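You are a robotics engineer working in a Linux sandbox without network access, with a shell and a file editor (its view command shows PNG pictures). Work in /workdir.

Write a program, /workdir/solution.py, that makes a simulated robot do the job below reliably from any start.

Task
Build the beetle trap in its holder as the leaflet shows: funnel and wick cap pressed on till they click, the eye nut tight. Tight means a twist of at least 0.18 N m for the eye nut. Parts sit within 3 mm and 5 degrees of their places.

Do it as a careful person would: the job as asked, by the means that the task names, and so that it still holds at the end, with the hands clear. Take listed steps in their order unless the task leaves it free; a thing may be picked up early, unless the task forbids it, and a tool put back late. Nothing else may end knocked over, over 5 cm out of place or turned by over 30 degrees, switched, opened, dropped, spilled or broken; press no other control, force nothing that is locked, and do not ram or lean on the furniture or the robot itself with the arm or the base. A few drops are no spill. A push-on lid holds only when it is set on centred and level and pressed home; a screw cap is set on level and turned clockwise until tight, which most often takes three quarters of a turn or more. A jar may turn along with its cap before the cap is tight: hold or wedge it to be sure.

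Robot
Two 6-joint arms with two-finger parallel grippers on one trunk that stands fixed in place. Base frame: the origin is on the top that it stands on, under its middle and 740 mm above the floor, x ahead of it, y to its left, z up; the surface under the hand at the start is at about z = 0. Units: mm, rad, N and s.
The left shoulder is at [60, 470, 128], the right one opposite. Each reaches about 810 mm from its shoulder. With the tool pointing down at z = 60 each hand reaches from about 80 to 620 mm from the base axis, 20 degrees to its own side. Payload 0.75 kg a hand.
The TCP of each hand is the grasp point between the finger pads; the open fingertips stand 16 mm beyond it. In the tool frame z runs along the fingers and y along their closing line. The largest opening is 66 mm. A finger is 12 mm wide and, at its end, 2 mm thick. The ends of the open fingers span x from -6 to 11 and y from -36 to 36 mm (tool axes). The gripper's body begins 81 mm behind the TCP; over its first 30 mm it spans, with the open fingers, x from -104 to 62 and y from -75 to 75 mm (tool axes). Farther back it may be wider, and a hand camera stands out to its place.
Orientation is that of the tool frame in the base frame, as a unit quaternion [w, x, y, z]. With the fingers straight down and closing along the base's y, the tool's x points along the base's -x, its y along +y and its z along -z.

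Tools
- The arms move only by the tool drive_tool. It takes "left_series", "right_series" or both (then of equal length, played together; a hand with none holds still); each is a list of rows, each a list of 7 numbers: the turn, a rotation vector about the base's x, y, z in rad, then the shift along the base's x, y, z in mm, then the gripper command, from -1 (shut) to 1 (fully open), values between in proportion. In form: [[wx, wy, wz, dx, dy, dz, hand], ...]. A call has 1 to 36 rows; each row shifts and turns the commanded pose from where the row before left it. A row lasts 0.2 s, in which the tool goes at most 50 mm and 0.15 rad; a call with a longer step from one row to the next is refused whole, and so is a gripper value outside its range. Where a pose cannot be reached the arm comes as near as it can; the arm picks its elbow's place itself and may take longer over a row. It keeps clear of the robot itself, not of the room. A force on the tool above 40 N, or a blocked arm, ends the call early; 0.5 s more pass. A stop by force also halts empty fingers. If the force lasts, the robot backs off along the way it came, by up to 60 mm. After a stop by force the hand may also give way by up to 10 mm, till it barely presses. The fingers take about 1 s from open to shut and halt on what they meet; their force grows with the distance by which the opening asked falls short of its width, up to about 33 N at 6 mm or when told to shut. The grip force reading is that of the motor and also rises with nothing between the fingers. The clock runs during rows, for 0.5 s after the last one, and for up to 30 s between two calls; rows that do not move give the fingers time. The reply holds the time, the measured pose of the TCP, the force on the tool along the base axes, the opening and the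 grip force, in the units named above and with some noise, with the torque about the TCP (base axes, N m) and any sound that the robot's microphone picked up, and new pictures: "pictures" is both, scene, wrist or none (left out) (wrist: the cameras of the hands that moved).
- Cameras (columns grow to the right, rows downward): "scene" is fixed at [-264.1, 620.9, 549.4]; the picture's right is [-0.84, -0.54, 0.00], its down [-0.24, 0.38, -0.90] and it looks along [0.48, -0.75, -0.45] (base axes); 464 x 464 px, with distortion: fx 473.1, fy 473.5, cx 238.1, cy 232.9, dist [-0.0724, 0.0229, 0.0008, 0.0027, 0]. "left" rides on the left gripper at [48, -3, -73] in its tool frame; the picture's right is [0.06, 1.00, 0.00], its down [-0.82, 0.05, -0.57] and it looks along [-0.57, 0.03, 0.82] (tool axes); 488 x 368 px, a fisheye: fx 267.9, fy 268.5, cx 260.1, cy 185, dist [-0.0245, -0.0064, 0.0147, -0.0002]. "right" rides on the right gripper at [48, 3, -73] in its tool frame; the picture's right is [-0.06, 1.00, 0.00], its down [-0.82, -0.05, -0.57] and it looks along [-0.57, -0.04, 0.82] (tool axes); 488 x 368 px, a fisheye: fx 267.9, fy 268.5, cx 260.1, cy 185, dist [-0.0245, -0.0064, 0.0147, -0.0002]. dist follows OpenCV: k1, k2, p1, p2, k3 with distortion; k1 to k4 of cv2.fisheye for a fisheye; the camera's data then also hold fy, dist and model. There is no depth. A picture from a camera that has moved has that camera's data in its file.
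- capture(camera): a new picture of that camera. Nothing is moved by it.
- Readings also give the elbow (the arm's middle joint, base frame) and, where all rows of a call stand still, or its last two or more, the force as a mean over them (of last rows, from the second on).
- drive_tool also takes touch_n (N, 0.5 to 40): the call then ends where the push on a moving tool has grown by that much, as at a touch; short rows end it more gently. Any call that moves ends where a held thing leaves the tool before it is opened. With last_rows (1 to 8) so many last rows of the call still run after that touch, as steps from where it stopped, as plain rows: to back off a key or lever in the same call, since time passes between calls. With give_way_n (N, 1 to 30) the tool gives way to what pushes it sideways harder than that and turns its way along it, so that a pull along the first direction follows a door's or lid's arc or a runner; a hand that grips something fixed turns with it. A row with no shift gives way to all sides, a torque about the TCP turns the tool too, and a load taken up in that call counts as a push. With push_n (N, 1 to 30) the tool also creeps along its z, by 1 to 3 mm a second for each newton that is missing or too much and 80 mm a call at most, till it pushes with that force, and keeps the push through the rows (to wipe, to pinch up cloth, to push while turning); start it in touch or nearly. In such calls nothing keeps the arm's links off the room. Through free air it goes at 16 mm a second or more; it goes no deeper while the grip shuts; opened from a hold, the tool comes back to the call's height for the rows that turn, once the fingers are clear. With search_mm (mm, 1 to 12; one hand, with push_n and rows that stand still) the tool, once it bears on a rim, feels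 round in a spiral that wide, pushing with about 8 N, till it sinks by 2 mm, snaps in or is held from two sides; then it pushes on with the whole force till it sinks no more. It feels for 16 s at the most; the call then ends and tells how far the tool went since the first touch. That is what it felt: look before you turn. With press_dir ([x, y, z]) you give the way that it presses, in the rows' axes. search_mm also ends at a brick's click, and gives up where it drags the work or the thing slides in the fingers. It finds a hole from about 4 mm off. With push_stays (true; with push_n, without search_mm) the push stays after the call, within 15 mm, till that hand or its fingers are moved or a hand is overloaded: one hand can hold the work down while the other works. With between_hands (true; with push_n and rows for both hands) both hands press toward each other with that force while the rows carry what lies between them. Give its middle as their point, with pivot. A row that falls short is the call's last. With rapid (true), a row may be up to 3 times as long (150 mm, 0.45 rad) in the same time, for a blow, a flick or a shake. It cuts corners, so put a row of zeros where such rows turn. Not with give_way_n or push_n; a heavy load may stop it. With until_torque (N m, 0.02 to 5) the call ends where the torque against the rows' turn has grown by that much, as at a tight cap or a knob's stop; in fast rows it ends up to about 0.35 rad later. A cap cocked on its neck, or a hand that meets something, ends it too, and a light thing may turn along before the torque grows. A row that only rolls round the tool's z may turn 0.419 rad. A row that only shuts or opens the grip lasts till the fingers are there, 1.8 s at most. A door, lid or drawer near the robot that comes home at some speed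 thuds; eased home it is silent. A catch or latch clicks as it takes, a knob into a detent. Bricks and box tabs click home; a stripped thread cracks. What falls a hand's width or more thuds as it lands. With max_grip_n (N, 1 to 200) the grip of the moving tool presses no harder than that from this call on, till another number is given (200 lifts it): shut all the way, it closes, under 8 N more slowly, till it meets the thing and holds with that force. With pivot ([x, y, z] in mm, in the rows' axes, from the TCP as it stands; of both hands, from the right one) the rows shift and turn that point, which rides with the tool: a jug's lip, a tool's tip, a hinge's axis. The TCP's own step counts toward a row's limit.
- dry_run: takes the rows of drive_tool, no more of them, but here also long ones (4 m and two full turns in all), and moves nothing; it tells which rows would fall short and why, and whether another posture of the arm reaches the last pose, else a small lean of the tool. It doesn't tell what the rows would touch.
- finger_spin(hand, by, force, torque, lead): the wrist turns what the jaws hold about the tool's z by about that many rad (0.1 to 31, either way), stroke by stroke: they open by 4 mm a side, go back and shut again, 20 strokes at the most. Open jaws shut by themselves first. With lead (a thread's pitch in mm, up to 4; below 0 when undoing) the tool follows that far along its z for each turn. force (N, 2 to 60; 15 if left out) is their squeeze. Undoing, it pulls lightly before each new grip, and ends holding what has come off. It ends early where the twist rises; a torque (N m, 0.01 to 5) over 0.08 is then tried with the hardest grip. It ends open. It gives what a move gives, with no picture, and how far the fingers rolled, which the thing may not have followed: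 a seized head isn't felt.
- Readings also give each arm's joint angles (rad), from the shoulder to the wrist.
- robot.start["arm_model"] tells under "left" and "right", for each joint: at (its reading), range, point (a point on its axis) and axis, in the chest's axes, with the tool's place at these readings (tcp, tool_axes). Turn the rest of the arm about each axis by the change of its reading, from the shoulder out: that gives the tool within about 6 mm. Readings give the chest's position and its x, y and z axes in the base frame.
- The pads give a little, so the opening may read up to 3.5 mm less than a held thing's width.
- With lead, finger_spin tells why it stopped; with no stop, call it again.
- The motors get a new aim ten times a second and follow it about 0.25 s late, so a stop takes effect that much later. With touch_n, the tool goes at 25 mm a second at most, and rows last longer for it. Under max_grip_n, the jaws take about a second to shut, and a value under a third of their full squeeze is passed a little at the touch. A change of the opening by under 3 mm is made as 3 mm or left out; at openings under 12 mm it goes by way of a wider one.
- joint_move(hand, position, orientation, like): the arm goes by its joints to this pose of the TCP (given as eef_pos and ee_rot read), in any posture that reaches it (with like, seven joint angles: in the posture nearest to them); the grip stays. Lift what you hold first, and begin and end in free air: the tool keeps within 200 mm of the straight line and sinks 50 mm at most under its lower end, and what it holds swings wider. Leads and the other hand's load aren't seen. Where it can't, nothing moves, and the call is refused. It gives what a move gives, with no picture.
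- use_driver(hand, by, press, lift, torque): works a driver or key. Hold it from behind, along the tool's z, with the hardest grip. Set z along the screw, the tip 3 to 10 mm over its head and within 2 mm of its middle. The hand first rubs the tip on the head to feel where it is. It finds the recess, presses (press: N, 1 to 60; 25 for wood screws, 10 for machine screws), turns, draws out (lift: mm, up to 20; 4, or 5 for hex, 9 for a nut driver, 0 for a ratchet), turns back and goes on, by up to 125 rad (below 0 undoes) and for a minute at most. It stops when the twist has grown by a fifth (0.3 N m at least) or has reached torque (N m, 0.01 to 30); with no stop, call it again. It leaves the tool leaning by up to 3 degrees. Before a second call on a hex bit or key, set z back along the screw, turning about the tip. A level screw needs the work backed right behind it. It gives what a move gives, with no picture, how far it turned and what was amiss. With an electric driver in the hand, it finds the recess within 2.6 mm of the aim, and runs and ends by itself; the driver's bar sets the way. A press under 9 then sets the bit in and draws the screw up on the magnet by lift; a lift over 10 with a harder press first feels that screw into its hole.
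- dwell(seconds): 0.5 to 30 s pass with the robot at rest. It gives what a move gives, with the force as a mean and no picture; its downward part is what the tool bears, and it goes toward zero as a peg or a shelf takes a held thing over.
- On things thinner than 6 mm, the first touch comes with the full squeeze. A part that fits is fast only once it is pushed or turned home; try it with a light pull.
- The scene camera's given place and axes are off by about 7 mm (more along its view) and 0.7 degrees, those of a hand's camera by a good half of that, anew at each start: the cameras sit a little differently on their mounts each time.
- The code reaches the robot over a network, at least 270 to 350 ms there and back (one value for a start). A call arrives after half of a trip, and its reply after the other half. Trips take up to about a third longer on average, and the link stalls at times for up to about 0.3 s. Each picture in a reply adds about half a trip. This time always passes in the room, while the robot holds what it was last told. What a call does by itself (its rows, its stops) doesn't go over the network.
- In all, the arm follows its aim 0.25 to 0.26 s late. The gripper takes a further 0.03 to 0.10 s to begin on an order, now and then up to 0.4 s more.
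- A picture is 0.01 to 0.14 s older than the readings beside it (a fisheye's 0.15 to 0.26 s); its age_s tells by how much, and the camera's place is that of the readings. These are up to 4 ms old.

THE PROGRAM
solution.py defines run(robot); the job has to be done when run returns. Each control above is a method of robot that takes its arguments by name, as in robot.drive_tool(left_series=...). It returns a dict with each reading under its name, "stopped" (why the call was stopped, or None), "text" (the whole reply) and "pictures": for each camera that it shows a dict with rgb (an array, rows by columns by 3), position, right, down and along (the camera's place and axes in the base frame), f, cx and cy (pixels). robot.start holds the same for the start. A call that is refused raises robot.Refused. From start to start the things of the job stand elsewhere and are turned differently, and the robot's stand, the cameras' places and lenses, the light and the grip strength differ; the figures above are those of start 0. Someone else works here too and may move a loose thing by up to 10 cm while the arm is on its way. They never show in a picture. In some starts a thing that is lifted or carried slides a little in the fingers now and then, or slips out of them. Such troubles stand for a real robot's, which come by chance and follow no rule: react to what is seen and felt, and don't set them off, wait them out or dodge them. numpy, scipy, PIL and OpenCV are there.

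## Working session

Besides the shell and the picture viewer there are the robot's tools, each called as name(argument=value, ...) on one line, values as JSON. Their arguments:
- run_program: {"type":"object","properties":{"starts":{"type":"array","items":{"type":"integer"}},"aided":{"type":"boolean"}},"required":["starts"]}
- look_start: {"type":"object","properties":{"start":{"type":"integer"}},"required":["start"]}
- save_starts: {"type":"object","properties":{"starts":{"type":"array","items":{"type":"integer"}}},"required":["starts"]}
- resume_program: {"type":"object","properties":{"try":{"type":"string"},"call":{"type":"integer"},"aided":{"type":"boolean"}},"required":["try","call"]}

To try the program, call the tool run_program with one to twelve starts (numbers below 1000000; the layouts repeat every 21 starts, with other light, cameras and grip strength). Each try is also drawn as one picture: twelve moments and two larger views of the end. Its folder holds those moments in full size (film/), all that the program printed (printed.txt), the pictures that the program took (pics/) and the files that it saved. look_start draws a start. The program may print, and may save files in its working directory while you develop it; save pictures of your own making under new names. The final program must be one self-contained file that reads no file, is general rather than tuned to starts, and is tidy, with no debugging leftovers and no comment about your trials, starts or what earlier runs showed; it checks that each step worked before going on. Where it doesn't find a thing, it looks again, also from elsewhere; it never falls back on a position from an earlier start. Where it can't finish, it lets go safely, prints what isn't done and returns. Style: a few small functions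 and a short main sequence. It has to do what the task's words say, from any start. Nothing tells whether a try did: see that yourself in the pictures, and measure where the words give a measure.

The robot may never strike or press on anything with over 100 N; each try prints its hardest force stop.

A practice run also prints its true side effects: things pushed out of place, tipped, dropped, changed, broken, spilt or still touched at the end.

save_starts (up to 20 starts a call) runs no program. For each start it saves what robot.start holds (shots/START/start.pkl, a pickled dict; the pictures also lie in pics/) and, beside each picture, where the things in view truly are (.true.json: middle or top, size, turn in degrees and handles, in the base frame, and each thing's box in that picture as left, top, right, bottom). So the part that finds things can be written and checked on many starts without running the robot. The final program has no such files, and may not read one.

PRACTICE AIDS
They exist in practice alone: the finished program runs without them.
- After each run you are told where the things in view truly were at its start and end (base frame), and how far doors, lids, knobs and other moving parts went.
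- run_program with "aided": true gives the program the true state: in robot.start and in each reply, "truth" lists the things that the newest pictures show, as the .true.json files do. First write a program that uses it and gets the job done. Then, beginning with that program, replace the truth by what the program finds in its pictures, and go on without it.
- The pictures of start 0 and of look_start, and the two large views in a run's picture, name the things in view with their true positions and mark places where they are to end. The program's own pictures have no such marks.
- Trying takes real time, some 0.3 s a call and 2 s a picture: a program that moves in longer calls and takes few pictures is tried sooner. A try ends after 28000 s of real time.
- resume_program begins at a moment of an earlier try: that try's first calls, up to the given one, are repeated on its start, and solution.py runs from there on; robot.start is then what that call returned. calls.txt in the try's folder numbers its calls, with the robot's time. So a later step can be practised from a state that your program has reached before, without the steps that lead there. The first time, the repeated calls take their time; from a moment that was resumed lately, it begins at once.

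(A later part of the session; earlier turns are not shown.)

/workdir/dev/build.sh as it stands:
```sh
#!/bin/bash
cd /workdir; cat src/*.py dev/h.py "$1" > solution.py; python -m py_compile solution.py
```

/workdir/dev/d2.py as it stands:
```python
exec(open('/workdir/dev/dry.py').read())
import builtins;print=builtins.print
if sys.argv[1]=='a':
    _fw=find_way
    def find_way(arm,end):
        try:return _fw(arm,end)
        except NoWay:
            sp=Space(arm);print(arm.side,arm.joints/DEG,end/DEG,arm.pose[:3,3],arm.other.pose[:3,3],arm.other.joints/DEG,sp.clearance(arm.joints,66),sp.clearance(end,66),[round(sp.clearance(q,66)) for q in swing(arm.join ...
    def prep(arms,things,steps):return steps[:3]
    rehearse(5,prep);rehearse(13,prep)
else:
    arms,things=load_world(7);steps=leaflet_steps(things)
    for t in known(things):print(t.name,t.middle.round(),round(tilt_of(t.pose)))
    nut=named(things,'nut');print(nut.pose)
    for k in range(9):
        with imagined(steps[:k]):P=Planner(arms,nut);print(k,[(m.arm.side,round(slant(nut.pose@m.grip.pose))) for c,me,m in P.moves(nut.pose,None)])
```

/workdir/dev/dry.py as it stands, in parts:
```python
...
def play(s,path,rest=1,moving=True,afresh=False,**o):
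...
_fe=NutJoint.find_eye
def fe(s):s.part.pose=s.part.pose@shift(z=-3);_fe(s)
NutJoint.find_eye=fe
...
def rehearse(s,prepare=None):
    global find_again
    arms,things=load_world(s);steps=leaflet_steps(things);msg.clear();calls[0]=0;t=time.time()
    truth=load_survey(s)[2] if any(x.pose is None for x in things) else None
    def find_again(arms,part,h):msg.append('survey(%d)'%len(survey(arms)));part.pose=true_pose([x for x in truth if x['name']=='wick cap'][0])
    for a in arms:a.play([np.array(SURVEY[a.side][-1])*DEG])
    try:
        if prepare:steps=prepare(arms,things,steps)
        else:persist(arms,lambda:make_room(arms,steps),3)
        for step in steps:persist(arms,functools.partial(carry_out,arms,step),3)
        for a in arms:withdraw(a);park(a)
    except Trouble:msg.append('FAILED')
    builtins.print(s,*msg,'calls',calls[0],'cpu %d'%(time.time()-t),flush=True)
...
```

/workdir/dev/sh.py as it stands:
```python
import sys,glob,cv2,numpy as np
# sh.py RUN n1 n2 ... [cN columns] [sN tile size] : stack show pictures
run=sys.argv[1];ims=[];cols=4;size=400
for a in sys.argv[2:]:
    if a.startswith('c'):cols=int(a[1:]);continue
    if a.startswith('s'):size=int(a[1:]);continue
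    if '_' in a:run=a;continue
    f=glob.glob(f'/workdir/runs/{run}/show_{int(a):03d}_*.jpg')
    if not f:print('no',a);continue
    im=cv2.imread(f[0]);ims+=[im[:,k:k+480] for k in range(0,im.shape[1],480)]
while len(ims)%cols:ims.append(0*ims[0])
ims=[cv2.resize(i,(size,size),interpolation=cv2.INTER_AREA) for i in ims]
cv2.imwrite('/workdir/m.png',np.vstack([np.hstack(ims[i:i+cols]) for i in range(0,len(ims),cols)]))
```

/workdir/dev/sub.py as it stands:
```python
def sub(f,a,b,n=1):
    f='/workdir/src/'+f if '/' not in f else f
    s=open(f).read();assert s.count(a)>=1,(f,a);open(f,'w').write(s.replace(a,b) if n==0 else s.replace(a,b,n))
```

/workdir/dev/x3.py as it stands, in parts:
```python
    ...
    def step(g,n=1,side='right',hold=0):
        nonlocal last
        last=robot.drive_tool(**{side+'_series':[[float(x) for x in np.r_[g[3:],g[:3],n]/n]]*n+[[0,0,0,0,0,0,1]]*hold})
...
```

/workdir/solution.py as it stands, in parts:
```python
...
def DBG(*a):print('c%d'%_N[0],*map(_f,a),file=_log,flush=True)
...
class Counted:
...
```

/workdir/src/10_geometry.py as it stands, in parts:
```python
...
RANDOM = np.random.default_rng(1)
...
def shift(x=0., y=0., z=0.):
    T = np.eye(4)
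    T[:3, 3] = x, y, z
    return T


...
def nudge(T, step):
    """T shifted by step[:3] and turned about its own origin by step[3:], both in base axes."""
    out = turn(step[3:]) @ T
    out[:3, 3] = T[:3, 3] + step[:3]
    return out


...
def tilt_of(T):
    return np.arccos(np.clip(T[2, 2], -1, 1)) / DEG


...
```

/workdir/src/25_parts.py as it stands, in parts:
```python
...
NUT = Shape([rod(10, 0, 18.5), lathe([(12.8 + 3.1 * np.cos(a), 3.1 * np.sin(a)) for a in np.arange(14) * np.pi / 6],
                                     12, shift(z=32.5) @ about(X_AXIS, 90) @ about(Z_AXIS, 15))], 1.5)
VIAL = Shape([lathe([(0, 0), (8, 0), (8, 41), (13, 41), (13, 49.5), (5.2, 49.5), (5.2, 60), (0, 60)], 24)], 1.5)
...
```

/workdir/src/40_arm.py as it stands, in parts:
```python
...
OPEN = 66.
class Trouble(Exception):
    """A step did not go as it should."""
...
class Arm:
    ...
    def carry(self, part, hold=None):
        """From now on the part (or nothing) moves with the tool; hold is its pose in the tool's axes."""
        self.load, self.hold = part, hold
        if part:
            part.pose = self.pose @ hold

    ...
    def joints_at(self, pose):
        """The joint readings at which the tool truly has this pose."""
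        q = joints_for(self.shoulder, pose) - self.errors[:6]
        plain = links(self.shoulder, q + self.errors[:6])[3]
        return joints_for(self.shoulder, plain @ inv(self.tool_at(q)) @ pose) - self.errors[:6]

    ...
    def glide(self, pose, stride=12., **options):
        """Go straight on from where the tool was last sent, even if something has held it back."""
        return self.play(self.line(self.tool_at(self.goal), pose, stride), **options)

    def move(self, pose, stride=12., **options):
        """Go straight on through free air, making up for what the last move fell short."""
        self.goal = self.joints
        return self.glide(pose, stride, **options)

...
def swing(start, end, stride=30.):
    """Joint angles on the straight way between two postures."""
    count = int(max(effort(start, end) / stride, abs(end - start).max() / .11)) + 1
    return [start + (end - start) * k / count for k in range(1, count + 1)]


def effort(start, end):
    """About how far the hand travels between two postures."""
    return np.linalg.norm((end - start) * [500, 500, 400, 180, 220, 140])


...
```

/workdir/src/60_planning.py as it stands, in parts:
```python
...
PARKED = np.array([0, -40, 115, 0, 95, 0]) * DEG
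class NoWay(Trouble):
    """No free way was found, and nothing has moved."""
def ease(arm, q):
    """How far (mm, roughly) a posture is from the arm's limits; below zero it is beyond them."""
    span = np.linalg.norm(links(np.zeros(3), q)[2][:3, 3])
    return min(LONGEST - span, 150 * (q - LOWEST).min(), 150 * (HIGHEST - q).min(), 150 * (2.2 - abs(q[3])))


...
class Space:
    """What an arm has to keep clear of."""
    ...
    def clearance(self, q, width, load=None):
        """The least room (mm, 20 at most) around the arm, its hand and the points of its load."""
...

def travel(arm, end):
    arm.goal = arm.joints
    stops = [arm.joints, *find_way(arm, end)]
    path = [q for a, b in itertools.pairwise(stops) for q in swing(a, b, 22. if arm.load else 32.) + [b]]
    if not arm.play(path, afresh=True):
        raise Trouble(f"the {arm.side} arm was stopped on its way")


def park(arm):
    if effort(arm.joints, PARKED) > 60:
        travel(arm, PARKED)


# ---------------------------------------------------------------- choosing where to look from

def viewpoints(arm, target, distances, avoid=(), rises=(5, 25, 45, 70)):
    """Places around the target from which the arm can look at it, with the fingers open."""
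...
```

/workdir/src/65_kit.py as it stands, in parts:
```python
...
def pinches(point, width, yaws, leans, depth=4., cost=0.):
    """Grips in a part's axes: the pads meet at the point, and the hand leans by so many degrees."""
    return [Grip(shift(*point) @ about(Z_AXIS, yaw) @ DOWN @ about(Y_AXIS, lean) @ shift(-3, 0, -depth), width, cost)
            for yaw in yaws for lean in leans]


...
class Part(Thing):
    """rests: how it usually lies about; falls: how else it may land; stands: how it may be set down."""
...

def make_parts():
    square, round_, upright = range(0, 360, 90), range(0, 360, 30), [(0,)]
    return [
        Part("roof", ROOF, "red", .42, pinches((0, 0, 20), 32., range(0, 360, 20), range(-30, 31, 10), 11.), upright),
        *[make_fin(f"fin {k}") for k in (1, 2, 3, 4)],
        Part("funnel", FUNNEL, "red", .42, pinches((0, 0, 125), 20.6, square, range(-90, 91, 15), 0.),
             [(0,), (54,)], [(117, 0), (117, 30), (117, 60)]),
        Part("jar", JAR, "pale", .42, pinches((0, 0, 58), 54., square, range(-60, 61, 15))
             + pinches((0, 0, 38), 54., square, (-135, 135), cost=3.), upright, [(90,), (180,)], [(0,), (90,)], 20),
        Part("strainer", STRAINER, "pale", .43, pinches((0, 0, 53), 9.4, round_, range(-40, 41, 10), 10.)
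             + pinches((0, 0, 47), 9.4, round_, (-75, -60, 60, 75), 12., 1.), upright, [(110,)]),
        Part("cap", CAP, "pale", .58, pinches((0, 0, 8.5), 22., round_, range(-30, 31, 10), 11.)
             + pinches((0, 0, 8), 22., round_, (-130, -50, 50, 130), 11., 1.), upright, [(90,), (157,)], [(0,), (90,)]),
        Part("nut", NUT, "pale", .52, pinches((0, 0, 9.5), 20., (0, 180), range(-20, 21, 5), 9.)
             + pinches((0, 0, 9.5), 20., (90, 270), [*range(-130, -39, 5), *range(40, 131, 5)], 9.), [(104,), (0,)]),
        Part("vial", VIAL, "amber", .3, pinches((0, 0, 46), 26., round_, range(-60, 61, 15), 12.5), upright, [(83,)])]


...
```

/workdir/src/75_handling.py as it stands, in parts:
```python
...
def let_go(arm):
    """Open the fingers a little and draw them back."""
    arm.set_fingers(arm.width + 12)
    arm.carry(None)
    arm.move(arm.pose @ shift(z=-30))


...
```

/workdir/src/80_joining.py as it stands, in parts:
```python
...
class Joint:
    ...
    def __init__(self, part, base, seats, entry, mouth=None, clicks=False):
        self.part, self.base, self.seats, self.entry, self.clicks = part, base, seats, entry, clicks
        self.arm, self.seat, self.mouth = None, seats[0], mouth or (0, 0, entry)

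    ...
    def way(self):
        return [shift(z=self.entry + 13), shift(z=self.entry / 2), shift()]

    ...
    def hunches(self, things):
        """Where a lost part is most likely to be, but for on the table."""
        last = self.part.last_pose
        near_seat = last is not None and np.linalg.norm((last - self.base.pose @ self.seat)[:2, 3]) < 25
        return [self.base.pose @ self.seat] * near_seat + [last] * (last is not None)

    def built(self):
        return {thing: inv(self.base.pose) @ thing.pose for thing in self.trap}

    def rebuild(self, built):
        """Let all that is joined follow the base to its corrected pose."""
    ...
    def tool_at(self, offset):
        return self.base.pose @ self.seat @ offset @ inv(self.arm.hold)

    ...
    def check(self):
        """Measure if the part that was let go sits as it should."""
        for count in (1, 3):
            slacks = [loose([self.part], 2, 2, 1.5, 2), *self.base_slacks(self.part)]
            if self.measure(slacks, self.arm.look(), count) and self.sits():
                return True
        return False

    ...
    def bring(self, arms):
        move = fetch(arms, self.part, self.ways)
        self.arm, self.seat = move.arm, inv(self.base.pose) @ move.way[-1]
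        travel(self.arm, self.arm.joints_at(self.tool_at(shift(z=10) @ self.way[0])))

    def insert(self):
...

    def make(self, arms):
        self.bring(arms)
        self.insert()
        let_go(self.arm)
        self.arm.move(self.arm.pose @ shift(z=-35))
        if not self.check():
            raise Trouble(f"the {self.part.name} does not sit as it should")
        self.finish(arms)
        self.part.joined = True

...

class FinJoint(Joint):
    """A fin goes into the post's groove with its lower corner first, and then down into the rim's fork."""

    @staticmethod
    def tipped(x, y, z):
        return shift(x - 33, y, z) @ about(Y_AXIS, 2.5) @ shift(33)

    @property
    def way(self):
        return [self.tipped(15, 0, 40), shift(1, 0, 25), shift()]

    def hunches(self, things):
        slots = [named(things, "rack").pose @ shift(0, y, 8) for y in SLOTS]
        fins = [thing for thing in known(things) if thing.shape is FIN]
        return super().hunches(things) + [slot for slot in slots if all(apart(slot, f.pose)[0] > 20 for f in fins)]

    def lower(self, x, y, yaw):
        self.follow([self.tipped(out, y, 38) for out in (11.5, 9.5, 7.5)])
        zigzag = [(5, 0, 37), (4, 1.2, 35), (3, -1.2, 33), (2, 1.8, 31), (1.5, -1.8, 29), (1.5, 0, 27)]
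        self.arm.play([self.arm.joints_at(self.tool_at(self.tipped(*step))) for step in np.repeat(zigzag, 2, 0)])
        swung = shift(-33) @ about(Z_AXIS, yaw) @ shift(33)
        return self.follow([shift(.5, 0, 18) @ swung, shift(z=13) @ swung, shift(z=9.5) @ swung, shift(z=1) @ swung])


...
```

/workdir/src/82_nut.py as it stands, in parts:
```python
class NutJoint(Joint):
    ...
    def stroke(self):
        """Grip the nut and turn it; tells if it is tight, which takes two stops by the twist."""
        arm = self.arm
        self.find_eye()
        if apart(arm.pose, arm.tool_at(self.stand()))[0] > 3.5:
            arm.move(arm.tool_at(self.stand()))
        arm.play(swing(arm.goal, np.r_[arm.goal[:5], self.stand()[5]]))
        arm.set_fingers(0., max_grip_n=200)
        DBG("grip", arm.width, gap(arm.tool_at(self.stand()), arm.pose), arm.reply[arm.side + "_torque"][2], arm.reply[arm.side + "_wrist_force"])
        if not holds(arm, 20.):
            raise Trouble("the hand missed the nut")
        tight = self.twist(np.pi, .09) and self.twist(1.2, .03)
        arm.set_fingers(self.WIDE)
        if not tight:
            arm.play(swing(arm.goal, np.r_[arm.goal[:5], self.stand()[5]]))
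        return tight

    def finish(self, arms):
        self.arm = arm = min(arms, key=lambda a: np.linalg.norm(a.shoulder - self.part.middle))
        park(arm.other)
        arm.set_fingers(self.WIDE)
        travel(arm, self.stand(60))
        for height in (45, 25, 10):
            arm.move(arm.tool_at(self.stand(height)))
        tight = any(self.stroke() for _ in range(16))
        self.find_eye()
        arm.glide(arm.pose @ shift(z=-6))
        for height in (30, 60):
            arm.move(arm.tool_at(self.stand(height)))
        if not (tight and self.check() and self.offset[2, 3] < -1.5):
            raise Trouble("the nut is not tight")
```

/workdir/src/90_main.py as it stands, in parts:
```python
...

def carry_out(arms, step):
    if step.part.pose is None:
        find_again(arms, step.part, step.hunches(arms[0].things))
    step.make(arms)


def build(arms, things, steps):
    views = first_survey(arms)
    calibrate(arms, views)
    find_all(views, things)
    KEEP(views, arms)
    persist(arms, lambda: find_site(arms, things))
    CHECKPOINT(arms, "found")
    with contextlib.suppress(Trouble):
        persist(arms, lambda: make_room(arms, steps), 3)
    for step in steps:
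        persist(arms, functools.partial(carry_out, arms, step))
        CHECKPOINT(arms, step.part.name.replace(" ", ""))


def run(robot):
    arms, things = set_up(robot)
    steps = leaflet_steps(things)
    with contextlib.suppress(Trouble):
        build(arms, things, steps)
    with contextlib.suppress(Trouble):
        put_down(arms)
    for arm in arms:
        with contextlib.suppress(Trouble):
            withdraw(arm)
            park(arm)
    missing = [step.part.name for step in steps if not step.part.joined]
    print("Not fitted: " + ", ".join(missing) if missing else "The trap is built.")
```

```bash
cd /workdir && python - <<'EOF'
exec(open('/workdir/dev/sub.py').read())
s=open('/workdir/src/60_planning.py').read()
a,b=s.index('def find_way'),s.index('def travel')
s=s[:a]+'''def random_via(arm, start, end, scatter):
    """A posture somewhere between two others; every other one keeps the hand as tilted as it is at either end."""
    via = start + (end - start) * RANDOM.uniform() + [0, -.15, -.05, 0, 0, 0] + RANDOM.normal(size=6) * scatter
    if RANDOM.uniform() < .5:
        return via
    tool = arm.tool_at((start, end)[RANDOM.integers(2)]) @ shift(z=-RANDOM.uniform(0, 100))
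    towards = (arm.tool_at(via) - tool)[:3, 3] * RANDOM.uniform()
    return arm.joints_at(nudge(tool, np.r_[towards, 0, 0, RANDOM.normal() * 2 * scatter]))


def find_way(arm, end):
    """Postures that lead to the end, clear of everything; the open vial is not tipped on the way."""
    space, start, width = Space(arm), arm.joints, max(arm.width, (arm.fingers + 1) * OPEN / 2)
    load = arm.load and carry(arm.hold, arm.load.shape.cloud[::2])
    ends = [(q, space.clearance(q, width, load)) for q in (start, end)]

    def tipped(q):
        return tilt_of(arm.tool_at(q) @ arm.hold) if arm.load and arm.load.shape is VIAL else 0

    def passable(a, b, room):
        postures, steepest = swing(a, b, 18.), max(tipped(start), tipped(end)) + 30
        return all(tipped(q) < steepest
                   and space.clearance(q, width, load) >= min(room, *(c - 1.5 + .06 * effort(q, e) for e, c in ends))
                   for q in RANDOM.permutation(postures))

    if passable(start, end, 16):
        return [end]
    trees = [[start]], [[end]]
    for attempt in range(900):
        via, room = random_via(arm, start, end, min(.1 + attempt / 150, .7)), 16 - attempt / 180
        if ease(arm, via) < 0 or space.clearance(via, width, load) < room + 2:
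            continue
        reached = []
        for tree in trees:
            nearest = sorted(tree, key=lambda way: effort(way[0], way[-1]) + 1.5 * effort(way[-1], via))[:2]
            reached.append(next((way + [via] for way in nearest if passable(way[-1], via, room)), None))
            tree += [reached[-1]] if reached[-1] else []
        if all(reached):
            return reached[0][1:] + reached[1][-2::-1]
    raise NoWay(f"the {arm.side} arm finds no free way")


'''+s[b:]
open('/workdir/src/60_planning.py','w').write(s)
sub('60_planning.py','''    if effort(arm.joints, PARKED) > 60:
        travel(arm, PARKED)
''','''    if effort(arm.joints, PARKED) > 60:
        try:
            travel(arm, PARKED)
        except NoWay:
            travel(arm.other, PARKED)
            travel(arm, PARKED)
''')
sub('65_kit.py','''        Part("nut", NUT, "pale", .52, pinches((0, 0, 9.5), 20., (0, 180), range(-20, 21, 5), 9.)
             + pinches((0, 0, 9.5), 20., (90, 270), [*range(-130, -39, 5), *range(40, 131, 5)], 9.), [(104,), (0,)]),
''','''        make_nut(),
''')
sub('65_kit.py','''def make_parts():''','''def make_nut():
    grips = (pinches((0, 0, 9.5), 20., (0, 180), range(-20, 21, 5), 9.)
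             + pinches((0, 0, 9.5), 20., (90, 270), [*range(-130, -39, 5), *range(40, 131, 5)], 9.))
    by_eye = [grip for x in (-12.8, 12.8) for grip in pinches((x, 0, 32.5), 6.2, (90, 270), (-76, 76), 11.5, 6.)]
    return Part("nut", NUT, "pale", .52, grips + by_eye, [(104,), (0,)])


def make_parts():''')
sub('82_nut.py','''        if not tight:
            arm.play(''','''        arm.play(''')
sub('82_nut.py','''        arm.glide(arm.pose @ shift(z=-6))
        for height in (30, 60):''','''        for height in (10, 30, 60):''')
sub('80_joining.py','''for thing in self.trap}

    def rebuild''','''for thing in self.trap if thing is not self.part}

    def rebuild''')
s=open('/workdir/src/80_joining.py').read()
a,b=s.index('    def make(self'),s.index('class FinJoint')
s=s[:a]+'''    def place(self, arms):
        self.bring(arms)
        self.insert()
        let_go(self.arm)
        self.arm.move(self.arm.pose @ shift(z=-35))
        if not self.check():
            raise Trouble(f"the {self.part.name} does not sit as it should")
        self.part.joined = True

    def finish(self, arms):
        """The seats are all alike, so the part counts as sitting in the first."""
        self.part.pose = self.base.pose @ self.seats[0]

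    def make(self, arms):
        if self.part.pose is None:
            find_again(arms, self.part, self.hunches(arms[0].things))
        if not self.part.joined:
            self.place(arms)
        self.finish(arms)
        self.done = True


'''+s[b:]
open('/workdir/src/80_joining.py','w').write(s)
sub('80_joining.py','self.arm, self.seat, self.mouth = None, seats[0], mouth or (0, 0, entry)','self.arm, self.seat, self.mouth, self.done = None, seats[0], mouth or (0, 0, entry), False')
sub('90_main.py','''def carry_out(arms, step):
    if step.part.pose is None:
        find_again(arms, step.part, step.hunches(arms[0].things))
    step.make(arms)


''','')
sub('90_main.py','functools.partial(carry_out, arms, step)','functools.partial(step.make, arms)')
sub('90_main.py','if not step.part.joined]','if not step.done]')
sub('/workdir/dev/dry.py','functools.partial(carry_out,arms,step)','functools.partial(step.make,arms)')
sub('/workdir/dev/dry.py','def fe(s):','def fe(s):s.arm.held_width=20;')
EOF
export OMP_NUM_THREADS=1 OPENBLAS_NUM_THREADS=1; python dev/d2.py b | tail -9;  (timeout 500 python dev/dry.py "(7,14,16)" > o1.txt 2>&1 &  timeout 500 python dev/dry.py "(12,17,19)" > o2.txt 2>&1; wait); cat o1.txt o2.txt
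```

```text
0 [('left', 28)]
1 [('left', 28)]
2 [('left', 28)]
3 []
4 []
5 []
6 []
7 []
8 []
7 table(nut L) jar:L15 str:R0 fun:R15 fin1:L89>R53>L68>R25 fin2:L15 fin3:L35 fin4:L11>R15 roo:R20 nut:L76 via:L45 cap:R20 calls 420 cpu 209
14 jar:R0 table(str L) str:R0 fun:R15 fin1:L42>R5 fin2:L25 fin3:L25>R5 fin4:L52>R5 roo:R0 nut:R70 via:R30 cap:R0 calls 422 cpu 198
12 table(nut R) jar:R0 str:R0 fun:R15 fin1:L37>R5 fin2:L25 fin3:L43>R5 fin4:L23>R5 roo:R0 nut:R65 table(via L) via:R30 cap:R10 calls 430 cpu 221
17 jar:R0 table(str L) str:R10 fun:R30 fin1:L35>R5 fin2:L25 fin3:L20>R5 fin4:L64>R5 roo:R10 nut:R65 table(via L) via:R45 views1/2 cap:R10 calls 422 cpu 195
```

```bash
cd /workdir && cat > dev/full.py <<'EOF'
_run=run
def run(robot):
    try:_run(Counted(robot))
    except Exception:DBG(traceback.format_exc())
EOF
head -3 solution.py; sed -i '1i import os\nos.environ.setdefault("OMP_NUM_THREADS","1");os.environ.setdefault("OPENBLAS_NUM_THREADS","1")' /dev/null; dev/build.sh dev/full.py; python -m pyflakes solution.py 2>/dev/null | head; df -h /workdir | tail -1; free -g | head -2
```

```text
import collections
import contextlib
import functools
/dev/vda        252G  2.5G   79G   3% /
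               total        used        free      shared  buff/cache   available
Mem:               3           0           3           0           0           3sed: couldn't edit /dev/null: not a regular file
```

run_program(starts=[21,23,26,28,31,33])

```text
start 21: the program ran to its end; ended at 696 s after 259 calls; force stops 0; side effects: bt strainer is still touched; bt jar is still touched; picture: runs/031_start21/film.png
truly, at the start (base frame, mm): catch jar middle [63.0, 135.0, 38.0], turned 152.0 degrees; drain strainer middle [400.0, 70.0, 29.0], turned 140.0 degrees; trap fin middle [269.0, 228.0, 70.0], turned -9.0 degrees; trap fin middle [261.0, 183.0, 70.0], turned -9.0 degrees; trap fin middle [254.0, 139.0, 70.0], turned -9.0 degrees; trap fin middle [247.0, 94.0, 70.0], turned -9.0 degrees; trap roof middle [361.0, -419.0, 12.0], turned 63.0 degrees; lure vial middle [365.0, 201.0, 30.0], turned -74.0 degrees; trap funnel middle [372.0, -161.0, 77.0], turned 162.0 degrees; eye nut middle [265.0, -270.0, 8.0], turned -174.0 degrees; wick cap middle [201.0, -330.0, 10.0], turned -147.0 degrees; fin rack middle [234.0, 165.0, 22.0], turned -99.0 degrees; trap leaflet middle [624.0, -81.0, 133.0], turned -90.0 degrees
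truly, at the end (base frame, mm): catch jar middle [240.0, 470.0, 255.0], turned 90.0 degrees; drain strainer middle [241.0, 469.0, 251.0], turned 90.0 degrees; trap fin middle [269.0, 228.0, 70.0], turned -9.0 degrees; trap fin middle [261.0, 183.0, 70.0], turned -9.0 degrees; trap fin middle [254.0, 139.0, 70.0], turned -9.0 degrees; trap fin middle [247.0, 94.0, 70.0], turned -9.0 degrees; trap roof middle [361.0, -419.0, 12.0], turned 63.0 degrees; lure vial middle [365.0, 201.0, 30.0], turned -74.0 degrees; trap funnel middle [372.0, -161.0, 77.0], turned 162.0 degrees; eye nut middle [265.0, -270.0, 8.0], turned -174.0 degrees; wick cap middle [201.0, -330.0, 10.0], turned -147.0 degrees; fin rack middle [234.0, 165.0, 22.0], turned -99.0 degrees; trap leaflet middle [624.0, -81.0, 133.0], turned -90.0 degrees
the jar does not go in; trying again
the strainer does not sit as it should; trying again
the strainer is not where it was; trying again

start 23: the program ran to its end; ended at 844 s after 281 calls; force stops 0; side effects: none; picture: runs/031_start23/film.png
truly, at the start (base frame, mm): catch jar middle [174.0, -129.0, 38.0], turned 69.0 degrees; drain strainer middle [359.0, 244.0, 29.0], turned -9.0 degrees; trap fin middle [331.0, 122.0, 70.0], turned 2.0 degrees; trap fin middle [332.0, 77.0, 70.0], turned 2.0 degrees; trap fin middle [334.0, 32.0, 70.0], turned 2.0 degrees; trap fin middle [335.0, -13.0, 70.0], turned 2.0 degrees; trap roof middle [304.0, -524.0, 12.0], turned -41.0 degrees; lure vial middle [105.0, -19.0, 30.0], turned -98.0 degrees; trap funnel middle [290.0, -310.0, 99.0], turned -90.0 degrees; eye nut middle [467.0, -287.0, 8.0], turned 43.0 degrees; wick cap middle [163.0, -321.0, 10.0], turned 110.0 degrees
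truly, at the end (base frame, mm): catch jar middle [348.0, -143.0, 64.0], turned 43.0 degrees; trap fin middle [331.0, 124.0, 70.0], turned 2.0 degrees; trap fin middle [332.0, 79.0, 70.0], turned 2.0 degrees; trap fin middle [315.0, -40.0, 45.0], turned 168.0 degrees; trap fin middle [482.0, -263.0, 16.0], turned 11.0 degrees; trap roof middle [304.0, -524.0, 12.0], turned -41.0 degrees; lure vial middle [105.0, -19.0, 30.0], turned -98.0 degrees; trap funnel middle [437.0, -237.0, 69.0], turned -137.0 degrees; wick cap middle [163.0, -321.0, 10.0], turned 110.0 degrees; fin rack middle [309.0, 56.0, 22.0], turned -88.0 degrees; trap leaflet middle [563.0, -16.0, 133.0], turned -80.0 degrees
the fin 2 does not sit as it should; trying again
the fin 2 does not show as it should in the hand; trying again
the fin 2 does not show as it should in the hand; trying again
the fin 2 was let go; trying again

start 26: the program ran to its end; ended at 659 s after 217 calls; force stops 0; side effects: none; picture: runs/031_start26/film.png
truly, at the start (base frame, mm): catch jar middle [108.0, -156.0, 38.0], turned -155.0 degrees; drain strainer middle [103.0, -69.0, 29.0], turned -78.0 degrees; trap fin middle [327.0, 184.0, 70.0], turned -12.0 degrees; trap fin middle [317.0, 141.0, 70.0], turned -12.0 degrees; trap fin middle [308.0, 97.0, 70.0], turned -12.0 degrees; trap fin middle [298.0, 53.0, 70.0], turned -12.0 degrees; trap roof middle [323.0, -400.0, 12.0], turned 81.0 degrees; lure vial middle [166.0, 108.0, 30.0], turned -24.0 degrees; trap funnel middle [403.0, -207.0, 77.0], turned -74.0 degrees; eye nut middle [145.0, -239.0, 8.0], turned -17.0 degrees; wick cap middle [234.0, -599.0, 10.0], turned -23.0 degrees; trap leaflet middle [635.0, -143.0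, 133.0], turned -100.0 degrees; fin rack middle [289.0, 124.0, 22.0], turned -102.0 degrees
truly, at the end (base frame, mm): catch jar middle [290.0, -140.0, 46.0], turned -90.0 degrees; drain strainer middle [291.0, -140.0, 41.0], turned -179.0 degrees; trap fin middle [327.0, 185.0, 70.0], turned -12.0 degrees; trap fin middle [317.0, 141.0, 70.0], turned -12.0 degrees; trap fin middle [291.0, -101.0, 179.0], turned 90.0 degrees; trap fin middle [330.0, -140.0, 179.0], turned 0.0 degrees; trap roof middle [323.0, -400.0, 12.0], turned 81.0 degrees; lure vial middle [166.0, 108.0, 30.0], turned -24.0 degrees; trap funnel middle [290.0, -140.0, 174.0], turned -90.0 degrees; eye nut middle [145.0, -239.0, 8.0], turned -17.0 degrees; wick cap middle [234.0, -599.0, 10.0], turned -23.0 degrees; fin rack middle [289.0, 124.0, 22.0], turned -102.0 degrees; trap leaflet middle [635.0, -143.0, 133.0], turned -100.0 degrees
the fin 2 does not show as it should in the hand; trying again
no hand can bring the fin 2 to its place; trying again
no hand can bring the fin 2 to its place; trying again
the fin 2 was let go; trying again

start 28: the program ran to its end; ended at 1744 s after 531 calls; force stops 0; side effects: none; picture: runs/031_start28/film.png
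truly, at the start (base frame, mm): catch jar middle [405.0, 216.0, 38.0], turned -41.0 degrees; drain strainer middle [354.0, -201.0, 29.0], turned -22.0 degrees; trap fin middle [183.0, 207.0, 70.0], turned -12.0 degrees; trap fin middle [174.0, 162.0, 70.0], turned -12.0 degrees; trap fin middle [165.0, 118.0, 70.0], turned -12.0 degrees; trap fin middle [156.0, 74.0, 70.0], turned -12.0 degrees; trap roof middle [362.0, -457.0, 12.0], turned 93.0 degrees; lure vial middle [288.0, 104.0, 30.0], turned 103.0 degrees; trap funnel middle [229.0, -210.0, 77.0], turned 7.0 degrees; eye nut middle [369.0, -71.0, 8.0], turned 172.0 degrees; wick cap middle [185.0, -103.0, 10.0], turned 69.0 degrees; fin rack middle [146.0, 145.0, 22.0], turned -102.0 degrees; trap leaflet middle [601.0, -154.0, 133.0], turned -86.0 degrees
truly, at the end (base frame, mm): catch jar middle [290.0, -40.0, 46.0], turned 0.0 degrees; drain strainer middle [289.0, -38.0, 41.0], turned 90.0 degrees; trap fin middle [251.0, -39.0, 179.0], turned -180.0 degrees; trap fin middle [290.0, 0.0, 179.0], turned 90.0 degrees; trap roof middle [290.0, -40.0, 247.0], turned -90.0 degrees; trap funnel middle [290.0, -40.0, 174.0], turned 180.0 degrees; eye nut middle [353.0, -74.0, 252.0], turned 65.0 degrees; wick cap middle [185.0, -103.0, 10.0], turned 69.0 degrees; fin rack middle [147.0, 151.0, 22.0], turned -101.0 degrees; trap leaflet middle [601.0, -154.0, 133.0], turned -86.0 degrees
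no hand can bring the nut to its place; trying again
the strainer does not sit as it should; trying again
the nut does not show as it should in the hand; trying again
the nut does not show as it should in the hand; trying again
the nut does not show as it should in the hand; trying again
the nut was let go; trying again

start 31: the program ran to its end; ended at 1016 s after 328 calls; force stops 0; side effects: none; picture: runs/031_start31/film.png
truly, at the start (base frame, mm): catch jar middle [403.0, 284.0, 38.0], turned 170.0 degrees; drain strainer middle [182.0, -33.0, 29.0], turned 134.0 degrees; trap fin middle [203.0, 228.0, 70.0], turned -11.0 degrees; trap fin middle [195.0, 183.0, 70.0], turned -11.0 degrees; trap fin middle [187.0, 139.0, 70.0], turned -11.0 degrees; trap fin middle [178.0, 95.0, 70.0], turned -11.0 degrees; trap roof middle [333.0, -397.0, 12.0], turned -74.0 degrees; lure vial middle [274.0, -47.0, 38.0], turned 29.0 degrees; trap funnel middle [248.0, -158.0, 78.0], turned 165.0 degrees; eye nut middle [111.0, -331.0, 8.0], turned -114.0 degrees; wick cap middle [166.0, -185.0, 10.0], turned 132.0 degrees; fin rack middle [167.0, 166.0, 22.0], turned -101.0 degrees; trap leaflet middle [613.0, -19.0, 133.0], turned -86.0 degrees
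truly, at the end (base frame, mm): drain strainer middle [291.0, -39.0, 41.0], turned -180.0 degrees; trap fin middle [203.0, 228.0, 70.0], turned -11.0 degrees; trap fin middle [0.0, -121.0, 2.0], turned 131.0 degrees; trap fin middle [291.0, -1.0, 179.0], turned 90.0 degrees; trap fin middle [331.0, -41.0, 179.0], turned -1.0 degrees; trap roof middle [333.0, -397.0, 12.0], turned -74.0 degrees; lure vial middle [417.0, -102.0, 30.0], turned -42.0 degrees; trap funnel middle [291.0, -41.0, 174.0], turned -90.0 degrees; eye nut middle [111.0, -331.0, 8.0], turned -114.0 degrees; wick cap middle [166.0, -185.0, 10.0], turned 132.0 degrees; fin rack middle [167.0, 166.0, 22.0], turned -101.0 degrees; trap leaflet middle [613.0, -19.0, 133.0], turned -86.0 degrees
the fin 3 does not show as it should in the hand; trying again
the handover failed; trying again
the fin 3 does not show as it should in the hand; trying again
the fin 3 was let go; trying again

start 33: the program ran to its end; ended at 555 s after 162 calls; force stops 1, the hardest at 46 N; side effects: none; picture: runs/031_start33/film.png
truly, at the start (base frame, mm): catch jar middle [171.0, -14.0, 38.0], turned -132.0 degrees; drain strainer middle [358.0, -42.0, 29.0], turned -78.0 degrees; trap fin middle [292.0, 236.0, 70.0], turned 1.0 degrees; trap fin middle [293.0, 191.0, 70.0], turned 1.0 degrees; trap fin middle [294.0, 146.0, 70.0], turned 1.0 degrees; trap fin middle [295.0, 101.0, 70.0], turned 1.0 degrees; trap roof middle [257.0, -511.0, 12.0], turned -175.0 degrees; lure vial middle [162.0, 126.0, 30.0], turned 93.0 degrees; trap funnel middle [317.0, -256.0, 77.0], turned -29.0 degrees; eye nut middle [91.0, -50.0, 8.0], turned 2.0 degrees; wick cap middle [104.0, -354.0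, 10.0], turned 86.0 degrees; trap leaflet middle [514.0, -193.0, 133.0], turned -90.0 degrees; fin rack middle [270.0, 168.0, 22.0], turned -89.0 degrees
truly, at the end (base frame, mm): catch jar middle [190.0, -140.0, 46.0], turned 180.0 degrees; drain strainer middle [189.0, -140.0, 41.0], turned 1.0 degrees; trap fin middle [292.0, 236.0, 70.0], turned 1.0 degrees; trap fin middle [293.0, 191.0, 70.0], turned 1.0 degrees; trap fin middle [294.0, 146.0, 70.0], turned 1.0 degrees; trap fin middle [295.0, 101.0, 70.0], turned 1.0 degrees; trap roof middle [257.0, -511.0, 12.0], turned -175.0 degrees; lure vial middle [162.0, 126.0, 30.0], turned 93.0 degrees; trap funnel middle [317.0, -256.0, 77.0], turned -29.0 degrees; wick cap middle [104.0, -354.0, 10.0], turned 86.0 degrees; trap leaflet middle [514.0, -193.0, 133.0], turned -90.0 degrees; fin rack middle [270.0, 168.0, 22.0], turned -89.0 degrees
the strainer does not show as it should in the hand; trying again
the right arm finds no free way; trying again
the right arm was stopped on its way; trying again
```

```bash
cd /workdir; f(){ grep -vE "^c[0-9]+ (find|take|relaxed|KEEP)" runs/$1/dbg.txt | cut -c1-170; }; echo "== 21"; f 031_start21 | grep -v follow | head -60; echo "== 33"; f 031_start33 | grep -v follow | tail -32
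```

```text
== 21
c56 CHECKPOINT found t=145 real=221 cpu=32
c56 moves jar ('left', 0)
c60 recheck jar 0.79 [1.3 -0.2 -0.6 0.1 -0.5 -0.2]
c65 grip jar 53.20 54.00 19.40
c69 hold jar 0.75 False [0.0 0.0 0.0 0.0 0.0 0.0] 53.20
c74 measure jar 0.77 0.41 [0.0 0.2 0.9 -0.3 0.2 0.5] now [0.5 0.1 38.3 0.0 0.0 0.6]
c80 hold jar 0.81 False [0.0 0.0 0.0 0.0 0.0 0.0] 53.20
c82 measure jar 0.79 0.48 [-12.3 5.2 7.0 -6.1 0.5 -3.8] now [-12.3 5.6 36.0 -6.1 0.3 -4.0]
c85 hold jar 0.35 0.82 [-4.0 0.4 6.3 -0.0 -0.4 -0.1] 53.20
c89 measure jar 0.79 0.49 [8.8 -4.5 -0.7 5.2 -1.2 3.7] now [13.8 -3.1 33.1 5.6 -1.8 3.7]
c96 hold jar 0.35 0.80 [4.0 0.5 0.1 -0.1 1.3 0.6] 53.20
c98 measure jar 0.80 0.52 [3.2 -0.3 -0.6 -0.0 -0.7 1.0] now [-0.2 0.9 14.7 0.4 0.6 0.3]
c101 hold jar 0.83 False [0.0 0.0 0.0 0.0 0.0 0.0] 53.20
c105 measure jar 0.83 0.45 [-0.5 -0.1 0.5 0.3 0.2 -0.2] now [-1.4 -0.7 41.7 0.0 0.2 -0.3]
c111 hold jar 0.38 0.68 [-0.3 1.0 0.6 -0.8 -2.2 0.3] 53.20
c113 measure jar 0.69 0.56 [2.0 -0.2 0.7 0.2 0.1 0.6] now [-0.1 1.0 27.9 0.6 -1.3 1.8]
c116 hold jar 0.78 False [0.0 0.0 0.0 0.0 0.0 0.0] 53.20
c120 measure jar 0.76 0.45 [0.7 -0.8 0.3 -0.4 -0.6 -0.6] now [0.6 0.9 41.8 -0.3 -0.7 -0.9]
c126 hold jar 0.46 0.83 [1.7 0.4 1.8 0.1 -0.2 0.3] 53.20
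c128 measure jar 0.79 0.47 [2.3 -0.3 0.8 0.5 -0.7 0.4] now [-3.1 -1.0 29.6 -0.1 -0.3 -2.1]
c131 hold jar 0.82 False [0.0 0.0 0.0 0.0 0.0 0.0] 53.20
c135 measure jar 0.80 0.46 [-0.1 1.0 0.5 -0.1 0.5 0.5] now [-1.8 0.6 42.2 -0.4 0.9 0.3]
c141 hold jar 0.75 False [0.0 0.0 0.0 0.0 0.0 0.0] 53.20
c143 measure jar 0.77 0.56 [1.0 -0.3 -0.8 -0.1 -0.8 -0.1] now [0.3 -2.7 28.6 -0.4 0.4 -2.9]
c146 hold jar 0.81 False [0.0 0.0 0.0 0.0 0.0 0.0] 53.20
c150 measure jar 0.78 0.45 [-0.6 -0.3 1.6 -0.7 -0.4 -0.4] now [-1.1 -0.1 44.2 -0.7 -0.3 -0.4]
c156 hold jar 0.52 0.79 [2.0 0.5 2.0 -0.2 0.6 0.4] 53.20
c158 measure jar 0.84 0.50 [2.7 -0.3 1.0 0.2 -0.2 0.5] now [-0.6 -0.1 28.1 0.4 0.9 2.7]
c159 TROUBLE the jar does not go in
c159 moves jar ('left', 4)
c163 hold jar 0.62 False [0.0 0.0 0.0 0.0 0.0 0.0] 53.20
c168 measure jar 0.85 0.44 [-0.5 -0.1 0.1 0.4 -0.1 0.0] now [-1.0 0.1 41.3 0.4 -0.1 -0.0]
c174 hold jar 0.75 False [0.0 0.0 0.0 0.0 0.0 0.0] 53.20
c176 measure jar 0.78 0.56 [-0.7 0.3 0.1 -0.0 0.3 0.3] now [-0.6 0.9 26.3 0.1 0.4 0.2]
c179 hold jar 0.80 False [0.0 0.0 0.0 0.0 0.0 0.0] 53.20
c183 measure jar 0.83 0.46 [-0.2 0.3 0.2 0.3 0.2 0.0] now [-0.9 0.4 38.9 0.4 0.4 0.2]
c189 press 4 [-1.1 0.3 1.3 -0.2 0.4 0.1] [4.8 -12.2 17.3]
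c196 measure jar 0.75 0.63 [0.9 -0.9 0.8 0.3 0.1 -0.3] now [0.4 -0.3 0.1 0.2 0.4 -0.2]
c196 CHECKPOINT jar t=473 real=685 cpu=112
c196 moves strainer ('left', 10)
c200 recheck strainer 0.85 [-0.2 0.3 -0.2 -0.3 -0.1 -0.1]
c205 grip strainer 8.40 9.40 32.80
c210 hold strainer 0.75 False [0.0 0.0 0.0 0.0 0.0 0.0] 8.40
c216 measure strainer 0.69 0.71 [-0.2 -1.3 0.3 -0.4 1.1 0.3] now [-0.2 -2.2 81.6 -0.6 1.1 -0.1]
c223 hold strainer 0.39 0.62 [-3.2 -0.1 -0.3 0.0 -1.6 -0.0] 8.40
c225 measure strainer 0.61 0.78 [-1.1 -2.4 -1.9 -0.1 1.9 -0.1] now [0.8 -2.3 12.4 1.3 0.8 0.1]
c229 hold strainer 0.57 0.64 [3.8 -0.3 -1.5 0.7 -2.9 -0.8] 8.40
c235 measure strainer 0.31 0.77 [0.7 0.9 8.1 -0.3 -0.2 -0.6] now [-0.1 -0.1 91.9 -0.6 -0.2 -0.6]
c241 press 4 [2.2 -1.7 -2.3 -0.3 -0.1 0.1] [0.5 -5.0 5.3]
c248 measure strainer 0.41 0.19 [1.6 0.3 -1.2 0.3 -0.9 -0.5] now [4.6 -2.2 -4.7 -0.1 -1.1 -0.4]
c256 measure strainer 0.26 0.22 [-4.6 3.7 -2.3 -1.4 1.9 0.0] now [-0.0 1.5 -7.0 -1.6 0.7 -0.3]
c256 TROUBLE the strainer does not sit as it should
c256 moves strainer ('right', 1)
c259 recheck strainer 0.04 [-7.1 1.8 -0.0 -0.0 -0.0 0.6]
c259 TROUBLE the strainer is not where it was
c259 Traceback (most recent call last):
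  File "solution.py", line 1960, in run
    try:_run(Counted(robot))
        ~~~~^^^^^^^^^^^^^^^^
  File "solution.py", line 1877, in run
== 33
c149 measure strainer 0.58 0.77 [1.7 -0.3 -0.3 0.2 -0.8 0.6] now [1.5 -1.3 86.3 0.3 -0.8 0.8]
c155 press 4 [0.5 -1.1 2.1 -0.0 0.4 -0.1] [0.3 -0.8 10.6]
c157 hold strainer 0.14 0.19 [-8.0 0.1 5.1 0.3 -14.9 1.8] 8.50
c159 measure strainer 0.29 0.67 [1.6 0.4 0.6 -0.1 0.1 -0.1] now [1.9 -0.7 2.4 -0.1 0.5 -0.2]
c159 TROUBLE the strainer does not show as it should in the hand
c159 moves strainer ('right', 1)
c160 TROUBLE the right arm finds no free way
c160 moves strainer ('right', 1)
c161 STOPPED stopped in row 5 (right hand): the force on the tool passed its limit at 46 N (the readings are from after the stop); the commanded pose is now the measured 
c161 TROUBLE the right arm was stopped on its way
c161 over table strainer right [352.5 -29.9 0.0]
c162 STOPPED stopped in row 4 (right hand): the held thing left the tool; the commanded pose is now the measured one
c162 Traceback (most recent call last):
  File "solution.py", line 1960, in run
    try:_run(Counted(robot))
        ~~~~^^^^^^^^^^^^^^^^
  File "solution.py", line 1877, in run
    build(arms, things, steps)
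    ~~~~~^^^^^^^^^^^^^^^^^^^^^
  File "solution.py", line 1869, in build
    persist(arms, functools.partial(step.make, arms))
    ~~~~~~~^^^^^^^^^^^^^^^^^^^^^^^^^^^^^^^^^^^^^^^^^^
  File "solution.py", line 1852, in persist
    return action()
  File "solution.py", line 1663, in make
    find_again(arms, self.part, self.hunches(arms[0].things))
                                ~~~~~~~~~~~~^^^^^^^^^^^^^^^^
  File "solution.py", line 1537, in hunches
    return [self.base.pose @ self.seat] * near_seat + [last] * (last is not None)
           ~~~~~~~~~~~~~~~~~~~~~~~~~~~~~^~~~~~~~~~~
TypeError: can't multiply sequence by non-int of type 'numpy.bool'
```

```bash
cd /workdir && grep -E "follow|find holder" runs/031_start21/dbg.txt | cut -c1-150 | head -50; python dev/sh.py 031_start21 3 5 7 11 c5 s300
```

```text
c56 find holder 0.62 [283.9 -39.3 -1.3] 0.23
c75 follow [0.0 0.0 37.0] [0.2 -0.3 1.1 -0.1 0.0 0.3]
c76 follow [0.0 0.0 34.0] [0.1 -0.0 -0.5 0.0 0.0 0.3]
c77 follow [0.0 0.0 31.0] [1.3 -0.6 -2.3 0.1 -0.1 -0.3]
c78 follow [0.0 0.0 21.0] [-1.0 -0.4 7.2 -0.2 0.3 -0.2]
c90 follow [0.0 0.0 37.0] [0.1 -1.8 -3.4 0.2 -0.0 0.8]
c91 follow [0.0 0.0 34.0] [-0.5 -0.3 -0.2 0.0 -0.0 0.0]
c92 follow [0.0 0.0 31.0] [0.8 0.3 0.4 0.1 -0.1 0.1]
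c93 follow [0.0 0.0 21.0] [0.1 0.4 -3.0 -0.1 0.1 -0.2]
c94 follow [0.0 0.0 5.0] [-0.6 -0.5 8.4 -0.1 0.4 -0.1]
c106 follow [1.0 1.0 37.0] [1.3 -0.1 -4.0 0.1 -0.5 -0.5]
c107 follow [1.0 1.0 34.0] [0.3 -0.4 -0.3 -0.2 0.1 0.3]
c108 follow [1.0 1.0 31.0] [-0.8 -0.1 1.7 -0.2 0.2 0.3]
c109 follow [1.0 1.0 21.0] [-3.7 -1.0 6.5 -0.5 0.9 -0.4]
c121 follow [-1.0 -1.0 37.0] [0.3 -0.8 -0.7 -0.0 0.1 0.1]
c122 follow [-1.0 -1.0 34.0] [1.3 -0.2 -1.6 0.1 -0.1 0.1]
c123 follow [-1.0 -1.0 31.0] [0.8 -0.4 1.4 0.1 0.1 -0.1]
c124 follow [-1.0 -1.0 21.0] [-3.2 -0.8 8.8 -0.4 0.8 -0.2]
c136 follow [1.0 -1.0 37.0] [-1.2 -0.0 6.0 -0.2 0.6 0.7]
c137 follow [1.0 -1.0 34.0] [0.7 0.1 -2.6 0.3 -0.4 0.0]
c138 follow [1.0 -1.0 31.0] [0.7 -1.1 -1.6 0.0 -0.3 0.1]
c139 follow [1.0 -1.0 21.0] [-0.9 -1.5 8.7 -0.3 0.7 0.1]
c151 follow [-1.0 1.0 37.0] [-0.9 1.1 -1.0 -0.1 -0.1 -0.6]
c152 follow [-1.0 1.0 34.0] [-0.3 0.2 0.1 -0.0 -0.0 0.2]
c153 follow [-1.0 1.0 31.0] [0.7 -0.4 -0.3 -0.0 -0.0 0.3]
c154 follow [-1.0 1.0 21.0] [-0.2 -1.2 7.9 -0.0 0.5 -0.4]
c169 follow [0.0 0.0 37.0] [0.9 0.3 -6.2 0.2 -0.3 -0.1]
c170 follow [0.0 0.0 34.0] [-0.5 -0.1 0.7 -0.3 0.0 -0.1]
c171 follow [0.0 0.0 31.0] [-0.3 0.7 -0.0 -0.3 0.2 -0.1]
c172 follow [0.0 0.0 21.0] [-0.9 0.3 5.4 -0.0 0.3 -0.1]
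c184 follow [0.0 0.0 37.0] [0.2 -1.4 1.0 -0.1 0.0 -0.0]
c185 follow [0.0 0.0 34.0] [0.5 -0.9 2.3 -0.0 -0.1 -0.1]
c186 follow [0.0 0.0 31.0] [0.4 1.3 -0.4 0.0 -0.1 -0.1]
c187 follow [0.0 0.0 21.0] [-0.8 0.5 1.8 -0.1 0.0 0.1]
c188 follow [0.0 0.0 5.0] [-0.9 0.8 0.9 -0.1 0.2 0.1]
c217 follow [0.0 0.0 81.0] [1.8 0.2 3.2 0.1 0.4 -0.1]
c218 follow [0.0 0.0 78.0] [0.2 1.2 -0.9 0.3 -0.0 -0.1]
c219 follow [0.0 0.0 75.0] [1.1 -2.4 -2.4 -0.7 -0.4 0.1]
c220 follow [0.0 0.0 65.0] [-0.7 1.2 0.6 0.1 -0.0 0.1]
c221 follow [0.0 0.0 5.0] [-3.6 4.0 30.4 3.2 1.2 0.4]
c236 follow [0.0 0.0 81.0] [1.3 0.0 -2.3 -0.5 -0.4 -0.6]
c237 follow [0.0 0.0 78.0] [1.2 0.1 -0.7 0.1 -0.1 0.1]
c238 follow [0.0 0.0 75.0] [-0.3 0.5 -0.9 0.2 -0.0 -0.0]
c239 follow [0.0 0.0 65.0] [-1.3 -0.3 1.8 0.1 0.3 -0.1]
c240 follow [0.0 0.0 5.0] [1.5 0.9 4.4 0.4 0.1 0.2]
```

View /workdir/m.png

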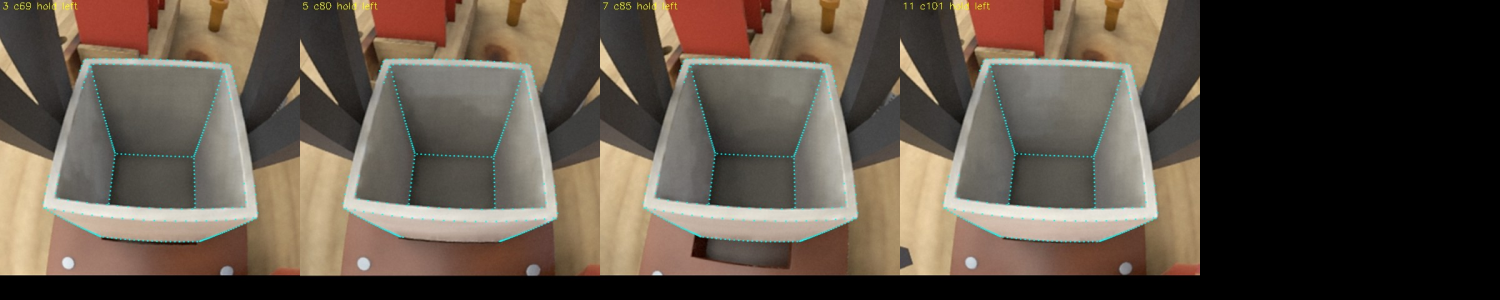

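```bash
cd /workdir && python dev/sh.py 031_start21 4 6 12 14 c5 s300
```

```text
(no output)
```

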